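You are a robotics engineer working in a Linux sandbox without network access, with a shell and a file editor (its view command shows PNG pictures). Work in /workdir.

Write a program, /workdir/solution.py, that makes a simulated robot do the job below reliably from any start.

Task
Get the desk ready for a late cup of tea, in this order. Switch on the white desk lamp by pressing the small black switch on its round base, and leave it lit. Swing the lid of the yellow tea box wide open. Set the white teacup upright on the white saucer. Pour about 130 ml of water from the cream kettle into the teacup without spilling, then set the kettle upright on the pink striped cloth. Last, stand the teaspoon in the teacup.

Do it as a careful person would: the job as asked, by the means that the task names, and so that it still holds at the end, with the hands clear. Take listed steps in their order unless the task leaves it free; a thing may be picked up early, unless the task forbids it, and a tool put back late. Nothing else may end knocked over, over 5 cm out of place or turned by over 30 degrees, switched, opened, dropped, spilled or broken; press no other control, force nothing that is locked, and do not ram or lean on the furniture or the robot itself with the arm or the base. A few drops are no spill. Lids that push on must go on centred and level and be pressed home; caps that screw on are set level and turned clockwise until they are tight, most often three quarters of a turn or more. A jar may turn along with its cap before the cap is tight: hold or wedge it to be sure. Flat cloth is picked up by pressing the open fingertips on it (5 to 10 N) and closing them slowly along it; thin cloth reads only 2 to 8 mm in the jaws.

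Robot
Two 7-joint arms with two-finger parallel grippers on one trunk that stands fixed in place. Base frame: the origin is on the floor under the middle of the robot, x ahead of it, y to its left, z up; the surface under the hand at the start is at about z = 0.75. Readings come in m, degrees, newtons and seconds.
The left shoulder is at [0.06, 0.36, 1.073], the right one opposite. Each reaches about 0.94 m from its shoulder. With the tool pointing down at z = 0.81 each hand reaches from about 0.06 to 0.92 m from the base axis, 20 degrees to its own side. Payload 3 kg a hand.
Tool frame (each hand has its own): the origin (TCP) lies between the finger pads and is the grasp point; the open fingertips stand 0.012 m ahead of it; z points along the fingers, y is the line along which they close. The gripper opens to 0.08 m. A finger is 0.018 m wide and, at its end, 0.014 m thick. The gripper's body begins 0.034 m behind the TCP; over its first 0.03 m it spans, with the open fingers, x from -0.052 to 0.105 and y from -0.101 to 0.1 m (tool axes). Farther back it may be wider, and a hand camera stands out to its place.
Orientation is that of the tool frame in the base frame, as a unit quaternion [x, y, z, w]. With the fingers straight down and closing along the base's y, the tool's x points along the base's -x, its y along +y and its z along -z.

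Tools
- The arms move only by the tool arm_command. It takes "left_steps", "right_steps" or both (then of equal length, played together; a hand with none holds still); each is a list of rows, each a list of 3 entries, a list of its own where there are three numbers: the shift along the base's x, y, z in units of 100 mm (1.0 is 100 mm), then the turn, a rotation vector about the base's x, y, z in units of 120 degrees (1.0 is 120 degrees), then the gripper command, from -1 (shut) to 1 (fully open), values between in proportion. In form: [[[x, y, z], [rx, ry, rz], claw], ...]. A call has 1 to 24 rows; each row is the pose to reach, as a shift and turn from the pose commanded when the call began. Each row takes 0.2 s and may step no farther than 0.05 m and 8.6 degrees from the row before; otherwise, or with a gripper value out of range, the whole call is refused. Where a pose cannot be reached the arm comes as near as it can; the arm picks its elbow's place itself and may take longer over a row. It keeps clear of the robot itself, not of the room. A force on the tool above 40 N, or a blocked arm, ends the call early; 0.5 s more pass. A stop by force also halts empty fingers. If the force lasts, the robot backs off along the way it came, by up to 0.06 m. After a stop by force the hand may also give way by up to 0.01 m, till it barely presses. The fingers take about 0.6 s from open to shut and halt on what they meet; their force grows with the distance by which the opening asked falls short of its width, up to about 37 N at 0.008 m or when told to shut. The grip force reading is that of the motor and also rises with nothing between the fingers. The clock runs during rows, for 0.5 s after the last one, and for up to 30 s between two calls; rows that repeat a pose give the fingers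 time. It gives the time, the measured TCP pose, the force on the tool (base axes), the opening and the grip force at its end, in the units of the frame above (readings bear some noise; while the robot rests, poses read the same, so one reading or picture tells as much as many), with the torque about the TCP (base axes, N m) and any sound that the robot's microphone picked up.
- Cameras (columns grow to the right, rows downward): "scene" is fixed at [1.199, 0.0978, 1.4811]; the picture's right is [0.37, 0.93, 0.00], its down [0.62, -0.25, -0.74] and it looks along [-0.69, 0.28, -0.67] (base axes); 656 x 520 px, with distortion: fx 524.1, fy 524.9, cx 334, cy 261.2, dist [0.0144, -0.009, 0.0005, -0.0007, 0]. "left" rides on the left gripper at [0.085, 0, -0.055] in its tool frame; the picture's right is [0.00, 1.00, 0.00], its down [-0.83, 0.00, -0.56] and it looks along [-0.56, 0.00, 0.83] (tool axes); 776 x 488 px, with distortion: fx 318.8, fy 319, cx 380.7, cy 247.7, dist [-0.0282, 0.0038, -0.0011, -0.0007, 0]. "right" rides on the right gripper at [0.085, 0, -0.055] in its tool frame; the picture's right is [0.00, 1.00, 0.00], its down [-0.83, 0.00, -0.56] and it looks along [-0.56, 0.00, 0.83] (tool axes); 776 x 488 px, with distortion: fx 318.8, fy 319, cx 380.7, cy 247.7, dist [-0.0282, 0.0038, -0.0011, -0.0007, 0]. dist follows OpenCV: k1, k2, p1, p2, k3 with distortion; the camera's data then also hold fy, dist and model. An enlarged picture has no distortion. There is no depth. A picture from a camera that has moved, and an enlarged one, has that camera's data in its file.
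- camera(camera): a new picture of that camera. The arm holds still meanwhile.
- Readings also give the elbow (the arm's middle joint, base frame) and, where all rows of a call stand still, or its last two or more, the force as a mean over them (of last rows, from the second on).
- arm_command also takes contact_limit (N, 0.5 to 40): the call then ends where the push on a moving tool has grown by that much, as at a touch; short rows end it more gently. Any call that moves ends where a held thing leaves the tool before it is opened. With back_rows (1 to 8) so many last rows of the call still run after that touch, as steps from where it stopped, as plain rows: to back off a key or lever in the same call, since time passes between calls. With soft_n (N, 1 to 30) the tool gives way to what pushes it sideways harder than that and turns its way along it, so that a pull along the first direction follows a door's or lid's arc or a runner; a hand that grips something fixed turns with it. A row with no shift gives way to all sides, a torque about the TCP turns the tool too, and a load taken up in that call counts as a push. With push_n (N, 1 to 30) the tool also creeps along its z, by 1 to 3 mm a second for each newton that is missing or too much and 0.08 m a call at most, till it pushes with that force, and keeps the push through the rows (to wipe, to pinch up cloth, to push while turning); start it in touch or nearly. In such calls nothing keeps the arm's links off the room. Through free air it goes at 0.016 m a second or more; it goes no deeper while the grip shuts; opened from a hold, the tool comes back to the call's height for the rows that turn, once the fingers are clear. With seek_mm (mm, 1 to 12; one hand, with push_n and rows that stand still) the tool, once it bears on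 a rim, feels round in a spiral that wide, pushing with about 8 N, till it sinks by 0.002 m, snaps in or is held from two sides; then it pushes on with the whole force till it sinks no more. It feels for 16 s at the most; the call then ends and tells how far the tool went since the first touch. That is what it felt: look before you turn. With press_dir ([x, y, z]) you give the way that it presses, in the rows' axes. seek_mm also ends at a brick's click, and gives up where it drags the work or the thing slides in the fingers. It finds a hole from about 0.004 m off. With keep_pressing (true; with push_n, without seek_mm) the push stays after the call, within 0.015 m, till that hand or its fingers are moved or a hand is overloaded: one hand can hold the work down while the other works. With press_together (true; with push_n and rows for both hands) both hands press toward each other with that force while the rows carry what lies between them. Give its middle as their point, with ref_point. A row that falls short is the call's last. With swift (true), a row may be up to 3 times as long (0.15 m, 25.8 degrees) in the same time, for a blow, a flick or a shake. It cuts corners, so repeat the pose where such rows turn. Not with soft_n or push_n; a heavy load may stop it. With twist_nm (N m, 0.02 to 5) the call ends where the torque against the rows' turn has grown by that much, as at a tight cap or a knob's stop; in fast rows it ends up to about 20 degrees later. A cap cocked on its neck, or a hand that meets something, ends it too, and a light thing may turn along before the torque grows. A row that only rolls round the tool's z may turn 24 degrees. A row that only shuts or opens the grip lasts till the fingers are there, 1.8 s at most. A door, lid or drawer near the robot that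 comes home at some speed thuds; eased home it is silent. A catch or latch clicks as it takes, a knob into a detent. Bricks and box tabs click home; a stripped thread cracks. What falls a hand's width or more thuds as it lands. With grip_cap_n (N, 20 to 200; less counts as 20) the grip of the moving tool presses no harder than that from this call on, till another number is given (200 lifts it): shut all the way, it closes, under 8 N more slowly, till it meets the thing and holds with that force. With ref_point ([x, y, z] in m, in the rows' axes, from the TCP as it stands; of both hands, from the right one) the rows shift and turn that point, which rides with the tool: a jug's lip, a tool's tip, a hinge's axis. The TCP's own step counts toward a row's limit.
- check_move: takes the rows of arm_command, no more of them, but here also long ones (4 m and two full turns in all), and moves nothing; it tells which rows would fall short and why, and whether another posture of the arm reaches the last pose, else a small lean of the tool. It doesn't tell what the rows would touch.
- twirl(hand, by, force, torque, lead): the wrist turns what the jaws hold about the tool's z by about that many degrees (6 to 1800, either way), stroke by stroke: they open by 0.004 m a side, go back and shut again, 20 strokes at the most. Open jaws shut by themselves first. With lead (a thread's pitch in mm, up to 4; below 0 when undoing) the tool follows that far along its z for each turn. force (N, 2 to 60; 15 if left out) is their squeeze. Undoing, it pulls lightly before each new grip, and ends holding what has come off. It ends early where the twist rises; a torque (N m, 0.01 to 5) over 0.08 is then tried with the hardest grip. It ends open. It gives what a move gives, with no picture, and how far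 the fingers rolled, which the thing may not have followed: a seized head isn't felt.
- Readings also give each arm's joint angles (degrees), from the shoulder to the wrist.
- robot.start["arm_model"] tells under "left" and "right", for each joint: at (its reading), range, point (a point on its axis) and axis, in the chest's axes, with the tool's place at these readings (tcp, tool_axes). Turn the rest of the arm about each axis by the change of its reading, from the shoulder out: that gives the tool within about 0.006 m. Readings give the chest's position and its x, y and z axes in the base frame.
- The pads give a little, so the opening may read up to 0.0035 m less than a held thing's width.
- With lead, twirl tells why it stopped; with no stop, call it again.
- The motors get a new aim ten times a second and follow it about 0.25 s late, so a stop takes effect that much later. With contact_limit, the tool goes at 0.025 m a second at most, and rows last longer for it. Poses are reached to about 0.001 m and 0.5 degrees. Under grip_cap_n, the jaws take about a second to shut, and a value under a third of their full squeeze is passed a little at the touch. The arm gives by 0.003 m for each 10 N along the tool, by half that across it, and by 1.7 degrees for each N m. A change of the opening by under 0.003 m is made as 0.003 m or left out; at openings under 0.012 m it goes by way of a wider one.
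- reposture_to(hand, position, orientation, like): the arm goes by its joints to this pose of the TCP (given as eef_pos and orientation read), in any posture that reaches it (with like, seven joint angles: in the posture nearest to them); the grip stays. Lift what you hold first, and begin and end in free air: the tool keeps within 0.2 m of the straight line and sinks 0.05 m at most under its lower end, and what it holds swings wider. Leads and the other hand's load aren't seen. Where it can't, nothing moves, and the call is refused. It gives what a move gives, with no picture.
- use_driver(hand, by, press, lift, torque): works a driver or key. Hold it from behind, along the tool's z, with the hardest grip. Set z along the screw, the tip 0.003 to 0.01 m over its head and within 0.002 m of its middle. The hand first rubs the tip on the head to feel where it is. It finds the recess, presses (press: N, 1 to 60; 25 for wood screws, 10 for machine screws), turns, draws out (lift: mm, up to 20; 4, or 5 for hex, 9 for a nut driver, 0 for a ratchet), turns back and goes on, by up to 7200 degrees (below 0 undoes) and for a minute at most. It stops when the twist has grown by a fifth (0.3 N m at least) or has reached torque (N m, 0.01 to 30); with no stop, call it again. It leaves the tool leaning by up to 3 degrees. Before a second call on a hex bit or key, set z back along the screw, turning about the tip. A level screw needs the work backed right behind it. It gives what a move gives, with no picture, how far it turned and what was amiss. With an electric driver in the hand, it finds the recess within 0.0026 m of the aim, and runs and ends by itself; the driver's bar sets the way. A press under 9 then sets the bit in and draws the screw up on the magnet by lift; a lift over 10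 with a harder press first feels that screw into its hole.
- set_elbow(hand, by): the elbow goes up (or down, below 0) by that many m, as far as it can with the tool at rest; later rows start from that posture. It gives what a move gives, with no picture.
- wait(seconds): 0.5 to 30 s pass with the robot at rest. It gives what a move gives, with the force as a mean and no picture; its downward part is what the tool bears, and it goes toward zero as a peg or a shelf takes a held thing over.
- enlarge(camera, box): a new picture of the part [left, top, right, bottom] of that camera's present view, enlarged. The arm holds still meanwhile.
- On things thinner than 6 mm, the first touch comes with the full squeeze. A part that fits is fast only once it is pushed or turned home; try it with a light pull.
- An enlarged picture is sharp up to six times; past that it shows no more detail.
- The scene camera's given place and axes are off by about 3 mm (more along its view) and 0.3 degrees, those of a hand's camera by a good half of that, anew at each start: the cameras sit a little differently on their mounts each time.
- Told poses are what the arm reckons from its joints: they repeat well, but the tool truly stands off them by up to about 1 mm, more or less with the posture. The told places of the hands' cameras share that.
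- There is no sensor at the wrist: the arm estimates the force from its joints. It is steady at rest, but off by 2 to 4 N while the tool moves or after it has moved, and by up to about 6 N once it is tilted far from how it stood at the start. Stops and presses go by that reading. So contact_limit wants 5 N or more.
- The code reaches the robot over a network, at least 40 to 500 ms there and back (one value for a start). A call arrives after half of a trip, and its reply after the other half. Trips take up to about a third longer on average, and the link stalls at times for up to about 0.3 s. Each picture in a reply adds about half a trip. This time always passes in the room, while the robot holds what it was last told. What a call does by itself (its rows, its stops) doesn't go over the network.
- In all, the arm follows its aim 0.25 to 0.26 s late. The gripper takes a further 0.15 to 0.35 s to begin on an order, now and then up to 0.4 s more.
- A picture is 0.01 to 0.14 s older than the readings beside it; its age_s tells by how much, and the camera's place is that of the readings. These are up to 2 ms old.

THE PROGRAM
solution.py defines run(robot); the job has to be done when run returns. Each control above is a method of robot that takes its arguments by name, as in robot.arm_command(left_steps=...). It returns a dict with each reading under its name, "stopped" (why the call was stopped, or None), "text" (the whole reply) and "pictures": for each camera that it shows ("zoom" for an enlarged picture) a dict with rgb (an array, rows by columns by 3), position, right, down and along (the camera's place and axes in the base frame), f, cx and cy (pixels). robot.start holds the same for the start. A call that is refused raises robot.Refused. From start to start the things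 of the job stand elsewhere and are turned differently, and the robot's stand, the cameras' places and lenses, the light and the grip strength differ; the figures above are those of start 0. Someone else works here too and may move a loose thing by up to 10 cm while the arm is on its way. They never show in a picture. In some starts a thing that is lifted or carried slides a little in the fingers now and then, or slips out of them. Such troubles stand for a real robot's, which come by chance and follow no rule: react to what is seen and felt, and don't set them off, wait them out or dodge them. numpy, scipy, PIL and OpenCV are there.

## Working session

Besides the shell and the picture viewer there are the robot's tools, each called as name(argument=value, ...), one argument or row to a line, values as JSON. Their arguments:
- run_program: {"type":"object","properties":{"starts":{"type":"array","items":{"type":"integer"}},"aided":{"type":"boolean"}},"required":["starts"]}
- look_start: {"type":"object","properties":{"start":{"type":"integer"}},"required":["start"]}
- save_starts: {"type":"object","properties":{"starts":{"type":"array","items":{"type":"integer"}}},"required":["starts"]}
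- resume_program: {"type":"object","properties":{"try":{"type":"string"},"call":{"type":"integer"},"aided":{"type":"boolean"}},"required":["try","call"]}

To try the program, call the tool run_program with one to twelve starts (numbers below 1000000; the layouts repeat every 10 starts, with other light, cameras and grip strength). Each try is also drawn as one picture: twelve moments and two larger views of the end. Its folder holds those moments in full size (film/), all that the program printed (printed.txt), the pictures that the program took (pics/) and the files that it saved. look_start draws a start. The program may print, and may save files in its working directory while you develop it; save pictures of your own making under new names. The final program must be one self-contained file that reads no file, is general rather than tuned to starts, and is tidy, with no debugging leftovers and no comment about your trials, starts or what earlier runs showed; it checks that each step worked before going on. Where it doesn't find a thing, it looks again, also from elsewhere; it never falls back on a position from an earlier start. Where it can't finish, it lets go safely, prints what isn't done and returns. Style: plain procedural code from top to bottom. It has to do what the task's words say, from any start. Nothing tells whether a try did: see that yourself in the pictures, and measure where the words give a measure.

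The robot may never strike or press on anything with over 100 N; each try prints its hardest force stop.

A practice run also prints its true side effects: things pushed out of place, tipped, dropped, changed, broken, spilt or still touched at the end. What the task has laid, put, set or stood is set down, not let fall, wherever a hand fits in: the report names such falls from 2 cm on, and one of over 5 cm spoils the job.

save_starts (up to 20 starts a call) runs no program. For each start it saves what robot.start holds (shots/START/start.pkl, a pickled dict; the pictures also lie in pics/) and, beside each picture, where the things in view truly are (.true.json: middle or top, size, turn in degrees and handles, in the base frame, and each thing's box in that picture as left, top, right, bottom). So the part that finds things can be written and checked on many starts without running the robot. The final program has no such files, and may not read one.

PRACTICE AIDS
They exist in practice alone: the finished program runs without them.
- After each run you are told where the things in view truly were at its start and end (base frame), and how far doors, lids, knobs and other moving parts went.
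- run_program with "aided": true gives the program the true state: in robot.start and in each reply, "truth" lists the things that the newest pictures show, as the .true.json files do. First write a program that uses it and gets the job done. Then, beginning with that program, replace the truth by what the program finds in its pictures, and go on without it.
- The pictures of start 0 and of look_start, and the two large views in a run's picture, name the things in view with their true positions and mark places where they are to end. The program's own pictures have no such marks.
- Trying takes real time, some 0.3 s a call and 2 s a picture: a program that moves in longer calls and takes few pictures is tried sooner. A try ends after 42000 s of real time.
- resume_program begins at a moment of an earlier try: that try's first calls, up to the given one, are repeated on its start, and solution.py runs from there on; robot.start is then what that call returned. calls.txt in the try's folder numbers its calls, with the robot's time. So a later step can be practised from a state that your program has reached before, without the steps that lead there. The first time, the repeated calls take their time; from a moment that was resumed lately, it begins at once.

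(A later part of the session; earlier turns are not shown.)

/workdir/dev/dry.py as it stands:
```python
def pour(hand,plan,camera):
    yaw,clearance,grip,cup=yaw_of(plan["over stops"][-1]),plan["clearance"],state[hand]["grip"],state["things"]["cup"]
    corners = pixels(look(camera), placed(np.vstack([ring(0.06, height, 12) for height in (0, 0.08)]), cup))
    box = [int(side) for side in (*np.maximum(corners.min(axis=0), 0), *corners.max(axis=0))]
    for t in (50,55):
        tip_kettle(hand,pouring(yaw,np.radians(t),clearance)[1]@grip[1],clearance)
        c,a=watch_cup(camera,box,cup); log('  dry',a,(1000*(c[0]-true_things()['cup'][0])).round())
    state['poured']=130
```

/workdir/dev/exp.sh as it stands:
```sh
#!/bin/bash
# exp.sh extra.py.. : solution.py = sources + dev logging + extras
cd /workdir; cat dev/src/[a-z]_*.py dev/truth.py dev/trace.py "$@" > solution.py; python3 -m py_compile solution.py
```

```bash
cd /workdir && cat dev/trace.py dev/truth.py; cat dev/src/e_sight.py
```

```text
# ---- dev only: logging against the truth
import pickle,sys,os
T0=time.time(); DUMP=[]
def log(*a):
    with open('log.txt','a') as f: print('[%.0f/%.0f]'%(state['readings']['clock'],time.time()-T0),*a,file=f)
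FULL={'cup':'teacup','kettle':'kettle','spoon':'teaspoon'}
def snapshot(cam,tag):
    DUMP.append(dict(cam=cam,tag=tag,truth=dict(TR),lid=state['lid open'],things=dict(state['things']),
        arms={h:dict(q=posture(h),pose=pose_of(h),width=float(reading(h,'width')),holds=state[h]['holds'],grip=state[h].get('grip'),mount=state[h]['mount']) for h in HANDS}))
    pickle.dump(DUMP,open('dump.pkl','wb'))
def look(camera):
    r=note(state['robot'].camera(camera=camera)); f=sys._getframe(1)
    snapshot(camera,(f.f_back if f.f_code.co_name[0]=='<' else f).f_code.co_name+' '+str(f.f_locals.get('name','')))
    return view_of(r['pictures'][camera],camera)
def off(name):
    T=true_things()
    if name not in T or name not in state['things']: return np.zeros(3)
    p,t=state['things'][name],T[name]
    return np.r_[1000*(p[0]-t[0])[:2],np.degrees(wrap(yaw_of(p)-yaw_of(t)))*(name not in('saucer','cloth'))].round().astype(int)
def wrapped(name,after=None,before=None):
    f=globals()[name]
    def g(*a,**k):
        if before: before(*a,**k)
        r=f(*a,**k)
        if after: after(r,*a,**k)
        return r
    globals()[name]=g
LAST={}
wrapped('likeliest',lambda r,name,s: LAST.update(r))
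def _loc(r,views,name,thorough):
    e=off(name)
    if (thorough and not r) or np.hypot(*e[:2])>10 or abs(e[2])>20: log('   locate',name,'thorough' if thorough else '',r,e,'m %.2f s %.2f'%(LAST.get('match',0),LAST.get('seen',0)))
wrapped('locate',_loc)
wrapped('look_closely',lambda r,name,hand: log('  close',name,'' if r else 'MISS',off(name),'m %.2f s %.2f'%(LAST['match'],LAST['seen'])))
def _load(r,hand):
    n=state[hand]['holds']; p=held_pose(hand); t=TR.get(FULL[n])
    if t:
        e=np.r_[1000*(placed({'cup':[0.013,0,0.031],'kettle':[0.031,0,0.098],'spoon':[0,0,0.007]}[n],p)-t['centre']),np.degrees(np.arccos(p[1][2,2].clip(-1,1)))-t['tilt']].round().astype(int)
        if n!='spoon' and (not r or abs(e).max()>4): log('  load',n,'' if r else 'SLIPPED',e,'w %.4f'%reading(hand,'width'))
wrapped('check_hold',_load)
wrapped('seek',lambda r,name: log('  SEEK',name,r))
wrapped('best',lambda p,plans,what: log('  plan',what,p['hand'],'ease %.2f cost %.2f'%(p['ease'],p['cost']),*(['nudge %.0f'%np.degrees(yaw_of(p['nudge']))] if 'nudge' in p else []),*(['clear',p['clearance']] if 'clearance' in p else [])))
wrapped('lid_angle',lambda r,hand: log('  lid %.0f'%np.degrees(r),TR.get('tea box lid',{}).get('now')))
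wrapped('spoon_stands',lambda r,hand: log('  spoon stands',r,TR.get('teaspoon',{}).get('tilt')))
wrapped('post_watcher',lambda r,hand,plan: log('  watcher',r,*(['dist %.2f el %.0f'%(np.linalg.norm(d),np.degrees(np.arcsin(unit(d)[2]))) for d in [placed(CAMERA_PLACE,pose_of(r))-state['things']['cup'][0]]] if r in HANDS else [])))
wrapped('grasp',lambda r,name,*a: log('  grasped',name,'w %.4f'%reading(r[0]['hand'],'width')))
def _play(s,hand,poses,**o):
    extra=[l for l in state['readings']['text'].split('\n') if not l.startswith(('left_','right_','chest','clock','stops so','hardest')) and 'joints allow' not in l]
    if extra: log('     ',sys._getframe(3).f_code.co_name,[e[:46] for e in extra],'F',reading(hand,'force'),'off',(1000*(pose_of(hand)[0]-poses[-1][0])).round())
wrapped('play',_play)
_print=print
def print(*a,**k):
    if 'file' not in k: log('PRINT',*a)
    _print(*a,**k)
def _step(words,work):
    def g(): log(words.upper()); work()
    return g
STEPS=[(w,d,_step(w,f)) for w,d,f in STEPS]


# ---- dev only
import time
TR={}
_note=note
def note(reply):
    for t in reply.get('truth',[]) or []: TR[t['name']]=t
    return _note(reply)
def true_things(T=None):
    T=T or TR; out={}
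    def f(n,name,off):
        if n in T:
            a=np.radians(T[n]['yaw']); out[name]=standing((np.array(T[n]['centre'])-off*heading(a))[:2],a,T[n]['foot_top_z'][0]-DESK)
    f('kettle','kettle',0.031); f('teacup','cup',0.013); f('saucer','saucer',0); f('teaspoon','spoon',0)
    if 'dish cloth' in T:
        c=np.array(T['dish cloth']['corners']); out['cloth']=standing(c.mean(axis=0)[:2],bearing(c[1]-c[0]))
    l=T.get('tea box lid')
    if l:
        fr=-unit(np.cross(l['axis'],UP)); a=bearing(fr); out['box']=standing((np.array(l['pivot'])+0.030*fr)[:2],a)
        if 'tea box' in T:
            b=np.radians(T['tea box']['yaw']); a=b+np.round((a-b)/(np.pi/2))*np.pi/2
            out['box']=standing(np.array(T['tea box']['centre'][:2]),a)
    if 'desk lamp switch' in T and l:
        if 'lampyaw' not in state: state['lampyaw']=np.round(a/(np.pi/4))*(np.pi/4)-np.radians(55)
        ya=state['lampyaw']; sw=np.array(T['desk lamp switch']['centre'])
        out['lamp']=standing((sw-0.055*heading(ya+np.radians(58)))[:2],ya)
    return out
def begin_true(robot):
    state.update({'robot':robot,'random':np.random.default_rng(0),'things':{},'lid open':False,'free spots':[],'poured':0,'doubt':0,'exact':{},'misses':{n:[] for n in THINGS},'views':[]}); note(robot.start)
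    learn_arms(robot.start); state['things'].update(true_things())
    for h in HANDS: state[h]['opening']=float(reading(h,'width'))
    state['scene eye']=np.array((robot.start['pictures'] if 'scene' in robot.start.get('pictures',{}) else robot.camera(camera='scene')['pictures'])['scene']['position'])


# ---------------------------------------------------------------- matching shapes to pictures

# A view is a picture with its camera's data, the robot's bulk at that moment and maps, at several
# scales, of where the picture has edges of each direction and each of the colours.
DIRECTIONS = 12
LEVELS = 5


def tones_of(rgb, blur=0.8):
    red, green, blue = cv2.split(np.log(cv2.GaussianBlur(rgb.astype(np.float32), (0, 0), blur) + 12))
    return np.dstack([(red + green + blue) / 3, red - green, np.maximum(blue - green, -1.3)])


def edge_maps(tones):
    slopes = np.array([cv2.Sobel(tones, cv2.CV_32F, *order) for order in ((1, 0), (0, 1))]) * np.float32([1, 1.5, 1.2]) / 8
    dx, dy = np.take_along_axis(slopes, (slopes ** 2).sum(axis=0).argmax(axis=2)[None, ..., None], axis=3)[..., 0]
    steep = np.hypot(dx, dy)
    thin = cv2.Canny(np.int16(dx * 5000), np.int16(dy * 5000), 35, 70, L2gradient=True) > 0
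    off = wrap(2 * (np.arctan2(dx, -dy)[thin, None] - np.arange(DIRECTIONS) * np.pi / DIRECTIONS)) / 2
    maps = np.zeros((*steep.shape, DIRECTIONS), np.float32)
    maps[thin] = (steep / (steep + 0.035))[thin, None] * np.clip(1.3 - np.abs(off) / 0.3, 0, 1)
    return maps


def view_of(picture, camera):
    tones = tones_of(picture["rgb"])
    edges, levels = edge_maps(tones), []
    colours = np.dstack([1 / (1 + (((tones - np.float32(middle)) / np.float32(spread)) ** 2).sum(axis=2) ** 2)
                         for middle, spread in COLOURS])
    for level in range(LEVELS):
        lines = (cv2.GaussianBlur(edges, (0, 0), 1) - cv2.GaussianBlur(edges, (0, 0), 3)) * 4.5 * 2 ** level
        levels.append(np.dstack([np.minimum(lines, 1), colours]).transpose(2, 0, 1).copy())
        edges, colours = cv2.pyrDown(edges), cv2.pyrDown(colours)
    view = {"eye": np.array(picture["position"]), "axes": np.column_stack([picture[key] for key in ("right", "down", "along")]),
            "focal": np.array([picture["f"], picture.get("fy") or picture["f"]]), "middle": np.array([picture["cx"], picture["cy"]]),
            "dist": (0,) * 5 if picture.get("dist") is None else picture["dist"], "size": np.array(tones.shape[1::-1]),
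            "camera": camera, "tones": tones, "levels": levels, "balls": np.zeros((0, 4)), "solids": []}
    for hand in HANDS:
        width = reading(hand, "width")
        centres, radii = arm_balls(hand, posture(hand)[None], width, np.zeros((0, 4)))
        view["balls"] = np.vstack([view["balls"], np.column_stack([centres[0], radii])[:len(ARM_BALLS) if hand == camera else None]])
        if hand == camera:
            view["tool"] = tool = joined((view["eye"], view["axes"]), inverse((CAMERA_PLACE, CAMERA_AXES)))
            view["eye"] = placed(CAMERA_PLACE + state[hand]["mount"], tool)
            view["solids"] = [(PALM, tool)] + [(FINGER, joined(tool, (np.array([0, side * width / 2, 0]), np.diag([side, side, 1.0]))))
                                               for side in (-1, 1)]
    return view


def pixels(view, points):
    local = (points - view["eye"]) @ view["axes"]
    depth = np.maximum(local[..., 2], 1e-3)
    x, y = np.clip(local[..., 0] / depth, -2, 2), np.clip(local[..., 1] / depth, -2, 2)
    k1, k2, p1, p2, k3 = view["dist"]
    r2 = x * x + y * y
    scale = 1 + r2 * (k1 + r2 * (k2 + r2 * k3))
    bent = np.stack([x * scale + 2 * p1 * x * y + p2 * (r2 + 2 * x * x), y * scale + p1 * (r2 + 2 * y * y) + 2 * p2 * x * y], axis=-1)
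    return bent * view["focal"] + view["middle"]


def in_frame(view, points):
    spots = pixels(view, points)
    return ((spots > 3) & (spots < view["size"] - 4)).all(axis=-1)


def direction_of(steps):
    return np.round(np.arctan2(steps[..., 1], steps[..., 0]) * DIRECTIONS / np.pi).astype(int) % DIRECTIONS


def look_up(view, level, points, channels):
    """The values of a view's maps at points (n, m, 3)."""
    maps = view["levels"][level]
    spots = np.clip(pixels(view, points) / 2 ** level, 0, np.array(maps.shape[:0:-1]) - 1)
    spots[..., 1] += channels * maps.shape[1]
    return cv2.remap(maps.reshape(-1, maps.shape[2]), spots.astype(np.float32), None, cv2.INTER_LINEAR)


def behind(parts, eye, points, owners=-1, colours=None):
    """Which points the parts hide from the eye.

    For the parts' own points, owners and colours tell what each lies on; where parts of one colour
    overlap, the points of the first count, whichever is in front.
    """
    hidden = np.zeros(len(points), bool)
    gaps = sight_gap(eye[None], points + 0.1 * unit(points - eye), np.array([piece["middle"] for piece in parts]),
                     np.array([piece["size"] for piece in parts]))[0]
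    for number, piece in enumerate(parts):
        alike = np.zeros(len(points), bool) if colours is None else colours == piece["colour"]
        close = np.flatnonzero((gaps[:, number] < 0.001) & np.where(alike, number < owners, number != owners) & ~hidden)
        if len(close):
            normals, offsets = piece["planes"][:, :3], piece["planes"][:, 3] - 0.0003
            start, end = points[close] @ normals.T + offsets, normals @ eye + offsets
            crossing = start / (start - end + 1e-12)
            enters = np.maximum(np.where(end < start, crossing, -1).max(axis=1), -1.0 * alike[close])
            hidden[close] = enters < np.where(end < start, 1, crossing).min(axis=1)
    return hidden


def unhidden(eye, points, balls, solids=(), but=()):
    """Which points are hidden from the eye neither by the balls and solids nor by a thing that is not named."""
    seen = sight_gap(eye[None], points, balls[:, :3], balls[:, 3]).min(axis=-1)[0] > 0
    things = [(SHAPES[name], pose) for name, pose in whereabouts().items() if name not in but and name in ("kettle", "cup", "box")]
    for parts, pose in [*solids, *things]:
        seen[seen] = ~behind(parts, placed(eye, inverse(pose)), placed(points[seen], inverse(pose)))
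    return seen


def in_sight(view, points, but=()):
    return in_frame(view, points) & unhidden(view["eye"], points, view["balls"], view["solids"], but)


def spread_over(sizes, count):
    """Evenly spaced samples of pieces of these sizes: the piece of each, and how far into it that lies."""
    ends = np.cumsum(sizes)
    at = (np.arange(count) + 0.5) / count * ends[-1]
    which = np.searchsorted(ends, at)
    return which, (ends[which] - at) / sizes[which]


def outline(name, eye, count=450):
    """What an eye sees of a thing, in its own frame: points, the edges' tangents and the faces' colours (-1 on edges)."""
    parts, edges, faces = SHAPES[name], [], []
    for number, piece in enumerate(parts):
        facing = piece["planes"] @ np.r_[eye, 1]
        shown = (facing[piece["faces"]] > 0).sum(axis=1)
        ends = piece["edges"][((shown == 1) | ((shown == 2) & piece["sharp"])) & (piece["colour"] != WOOD)]
        edges.append((ends, np.linalg.norm(ends[:, 1] - ends[:, 0], axis=1) * piece["stress"], np.full(len(ends), number)))
        if piece["colour"] is not None:
            corners = piece["triangles"][facing > 0]
            area = np.linalg.norm(np.cross(corners[:, 1] - corners[:, 0], corners[:, 2] - corners[:, 0]), axis=1)
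            area *= facing[facing > 0] / np.linalg.norm(eye - corners[:, 0], axis=1) * piece["stress"] ** 1.5
            faces.append((corners, area, np.full(len(area), number)))
    ends, lengths, edge_owners = (np.concatenate(column) for column in zip(*edges))
    corners, areas, face_owners = (np.concatenate(column) for column in zip(*faces))
    edge, along = spread_over(lengths, int(count / (1 + LOOKS[name]["tint"])))
    face, depth = spread_over(areas, count - len(edge))
    a, b = np.sqrt(depth)[:, None], (np.arange(len(face)) * 0.618 % 1)[:, None]
    points = np.vstack([ends[edge, 0] + along[:, None] * (ends[edge, 1] - ends[edge, 0]),
                        (1 - a) * corners[face, 0] + a * ((1 - b) * corners[face, 1] + b * corners[face, 2])])
    tangents = np.vstack([unit(ends[edge, 1] - ends[edge, 0]), np.zeros((len(face), 3))])
    colours = np.r_[np.full(len(edge), -1), [parts[number]["colour"] for number in face_owners[face]]]
    seen = ~behind(parts, eye, points, np.r_[edge_owners[edge], face_owners[face]], colours)
    return points[seen], tangents[seen], colours[seen]


def expected(view, name, pose, count=450):
    """Points of the thing, in its own frame, that the view should show, their maps and the share of it that they make."""
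    points, tangents, colours = outline(name, placed(view["eye"], inverse(pose)), count)
    there = placed(points, pose)
    steps = pixels(view, there + 0.001 * tangents @ pose[1].T) - pixels(view, there)
    channels = np.where(colours < 0, direction_of(steps), DIRECTIONS + colours)
    seen = in_sight(view, there, but=name.split())
    return points[seen], channels[seen], seen.sum() / max(1, len(seen))


def level_for(view, place, distance):
    """The scale of maps at which this distance, at that place, is a pixel or so."""
    reach = max(0.1, np.linalg.norm(place - view["eye"]))
    return int(np.clip(np.round(np.log2(distance * view["focal"][0] / reach)), 0, LEVELS - 1))


def varied(pose, changes, pivot):
    """The pose shifted and turned by rows of six changes, which are given in a frame fixed to it, the pivot."""
    turns = Rotation.from_rotvec(changes[:, 3:] @ pivot[1].T).as_matrix()
    return placed(placed(changes[:, :3], pivot) - turns @ pivot[0], pose), pose[1] @ turns


def fit(views, name, pose, spread, pivot=UNMOVED, rounds=9, tries=160):
    """The pose, within about spread of the given one, at which the thing matches the views best."""
    middle, cloud = np.zeros(6), np.diag(spread)
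    for number in range(rounds):
        if number % 4 == 0:
            samples = [expected(view, name, tuple(x[0] for x in varied(pose, middle[None], pivot))) for view in views]
        changes = middle + state["random"].normal(size=(tries, len(cloud))) @ cloud
        places, axes = varied(pose, changes, pivot)
        scores = -0.004 * ((changes / np.maximum(spread, 1e-9)) ** 2).sum(axis=1)
        for view, (points, channels, share) in zip(views, samples):
            if len(points) > 8:
                there = points @ np.swapaxes(axes, 1, 2) + places[:, None]
                wander = np.median(pixels(view, there[:20]).std(axis=0).max(axis=1))
                level = int(np.clip(np.round(np.log2(0.4 * wander + 1e-6)), 0, LEVELS - 1))
                scores += look_up(view, level, there, channels).mean(axis=1) * np.sqrt(share)
        elite = changes[np.argsort(-scores)[:tries // 8]]
        middle = np.average(elite, axis=0, weights=np.log((len(elite) + 1) / np.arange(1, len(elite) + 1)))
        cloud = np.linalg.qr(np.vstack([(elite - middle) / np.sqrt(len(elite)), 0.35 * cloud]), mode="r")
    return tuple(x[0] for x in varied(pose, middle[None], pivot))


def likeness(view, name, pose, slack=0.001, count=450):
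    """How well the view shows the thing at this pose.

    Gives the match (about 1 for the thing itself, under 0.5 for anything else), the share of the
    thing that is in sight, and the sum of the evidence that it is there.
    """
    points, channels, share = expected(view, name, pose, count)
    edges = channels < DIRECTIONS
    if min(edges.sum(), (~edges).sum()) < 0.012 * count:
        return np.zeros(3)
    values = look_up(view, level_for(view, pose[0], slack), placed(points, pose)[None], channels)[0]
    colours = [values[channels == k].mean() for k in set(channels[~edges]) if (channels == k).sum() > 0.01 * count] or [0]
    colour = np.prod(colours) ** (1 / len(colours))
    match = values[edges].mean() / LOOKS[name]["edges"] * np.clip((colour - 0.35) / (LOOKS[name]["colours"] - 0.35), 0, 1)
    return np.array([match, share, (values - np.where(edges, 0.12, 0.55)).sum() / count])


def seeds(views, name, allowed, foot):
    """The places on the desk where the views come nearest to showing the top of the thing."""
    height, period, cell, margin = LOOKS[name]["top"], LOOKS[name]["period"], 0.004, 36
    plane = np.stack(np.meshgrid(np.arange(0, 1.25, cell), np.arange(-0.95, 0.95, cell), DESK + foot + height, indexing="ij"), axis=-1)[:, :, 0]
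    maps = np.zeros((DIRECTIONS + len(COLOURS), *plane.shape[:2]), np.float32)
    total = np.full(plane.shape[:2], 0.3, np.float32)
    for view in views:
        seen = in_frame(view, plane) & (unit(view["eye"] - plane)[..., 2] > 0.35)
        if not seen.any():
            continue
        cells = plane[seen]
        level = level_for(view, cells[np.argsort(np.linalg.norm(cells - view["eye"], axis=1))[len(cells) // 4]], cell)
        spots = pixels(view, cells)
        along_x, along_y = (pixels(view, cells + 0.001 * axis) - spots for axis in np.eye(3)[:2])
        columns, rows = np.minimum(np.round(spots / 2 ** level), (view["size"] - 1) // 2 ** level).astype(int).T
        weights = sharpness(view, cells) ** 2
        values = view["levels"][level][:, rows, columns] * weights
        total[seen] += weights
        for number, (x, y, _) in enumerate(heading(k * np.pi / DIRECTIONS) for k in range(DIRECTIONS)):
            maps[number][seen] += values[direction_of(x * along_x + y * along_y), np.arange(len(cells))]
        maps[DIRECTIONS:, seen] += values[DIRECTIONS:]
    maps /= total
    points, tangents, colours = outline(name, 5 * UP, 240 if period else 600)
    top = np.abs(points[:, 2] - height) < 0.012
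    yaws, scores = np.radians(np.arange(0, period or 1, 7.5)), []
    for turn in (spin(UP, yaw) for yaw in yaws):
        channels = np.where(colours < 0, direction_of(tangents @ turn.T), DIRECTIONS + colours)[top]
        offsets = margin + np.round(points[top] @ turn.T / cell).astype(int)
        scores.append(sum(maps[k, i:i - 2 * margin, j:j - 2 * margin] for k, (i, j, _) in zip(channels, offsets)))
    score, which = np.max(scores, axis=0), np.argmax(scores, axis=0)
    places = plane[margin:-margin, margin:-margin]
    peaks = (score == cv2.dilate(score, np.ones((11, 11)))) & (score > 0) & allowed(places)
    order = np.argsort(-score[peaks])[:LOOKS[name]["seeds"]]
    return [standing(place, yaw, foot) for place, yaw in zip(places[peaks][order], yaws[which[peaks]][order])]


def flat(shift, turn):
    return np.array([shift, shift, 0.001, 0, 0, turn])


def sharpness(view, place):
    """How much a view counts at a place: 1 where a pixel covers less than 2 mm of the desk."""
    ray = view["eye"] - place
    return np.minimum(1, 0.002 * view["focal"][0] * np.sqrt(np.maximum(0.1, unit(ray)[..., 2])) / np.linalg.norm(ray, axis=-1))


def judged(views, name, poses):
    """One pose from the poses that fit the single views, its match, and how much of the thing was seen."""
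    match, share, evidence = np.array([likeness(view, name, pose) for view, pose in zip(views, poses)]).T
    weights = share * [sharpness(view, pose[0]) ** 2 for view, pose in zip(views, poses)] + 1e-6
    trust = weights * (np.maximum(match, 0) ** 3 + 1e-6) / [
        (0.25 + (view["camera"] == "scene") * 0.5 + np.linalg.norm(view["eye"] - pose[0])) ** 2 for view, pose in zip(views, poses)]
    place, ahead = (np.average(values, axis=0, weights=trust) for values in ([p[0] for p in poses], [p[1][:, 0] for p in poses]))
    return {"pose": standing(place, bearing(ahead)), "poses": poses, "match": np.average(match, weights=weights), "seen": weights.sum(),
            "evidence": (evidence * weights / np.maximum(share, 1e-3)).sum()}


def settled(views, name, guess, shift, turn):
    """Fit the thing to each view by itself, since the cameras disagree a little."""
    poses = [fit([view], name, guess, flat(shift, turn), rounds=6, tries=120) for view in views]
    return judged(views, name, [fit([view], name, pose, flat(0.002, turn / 3), rounds=7, tries=100) for view, pose in zip(views, poses)])


def turned_best(views, name, sighting):
    """Sightings for the likeliest ways that the thing may be turned where it stands."""
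    options = [[(pose[0], spin(UP, turn) @ pose[1]) for pose in sighting["poses"]]
               for turn in np.radians(np.arange(0, 360, LOOKS[name]["period"] or 7.5))]
    options.sort(key=lambda option: -sum(likeness(view, name, pose, 0.004, 300)[2] * sharpness(view, pose[0]) ** 2
                                         for view, pose in zip(views, option)))
    return [judged(views, name, [fit([view], name, pose, flat(0.003, 0.06)) for view, pose in zip(views, option)]) for option in options[:3]]


def strongest(sightings):
    return sorted(sightings, key=lambda sighting: -sighting["evidence"] * np.clip(sighting["match"], 0, 1))


def search(views, name, allowed, height=0.0):
    """What looks most like the thing, best first, among the places that are allowed."""
    found = strongest([settled(views, name, seed, 0.007, 0.08 * bool(LOOKS[name]["period"])) for seed in seeds(views, name, allowed, height)])
    if name in ("kettle", "cup", "box"):
        found = strongest([turned for sighting in found[:2] for turned in turned_best(views, name, sighting)])
    return found


def learn_mount(view):
    """Tell from where its own open fingers appear how far a hand's camera sits from its given place."""
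    hand = view["camera"]
    bare = dict(view, solids=[], balls=np.zeros((1, 4)))
    fits = [fit([bare], "pads", view["tool"], np.r_[np.full(3, 0.0022), np.zeros(3)], rounds=12) for _ in range(3)]
    pads = max(fits, key=lambda pose: likeness(bare, "pads", pose, 1e-4)[0])
    if likeness(bare, "pads", pads, 1e-4)[0] > 0.6:
        state[hand]["mount"] = state[hand]["mount"] - placed(pads[0], inverse(view["tool"]))


def whereabouts():
    return {**state["things"], **{state[hand]["holds"]: held_pose(hand) for hand in HANDS if state[hand]["holds"]}}
```

```bash
cd /workdir && bash dev/exp.sh dev/dry.py && cat > dev/build.sh <<'E'
#!/bin/bash
cd /workdir; cat dev/src/[a-z]_*.py > solution.py; python3 -m py_compile solution.py
E
```

```text
(no output)
```

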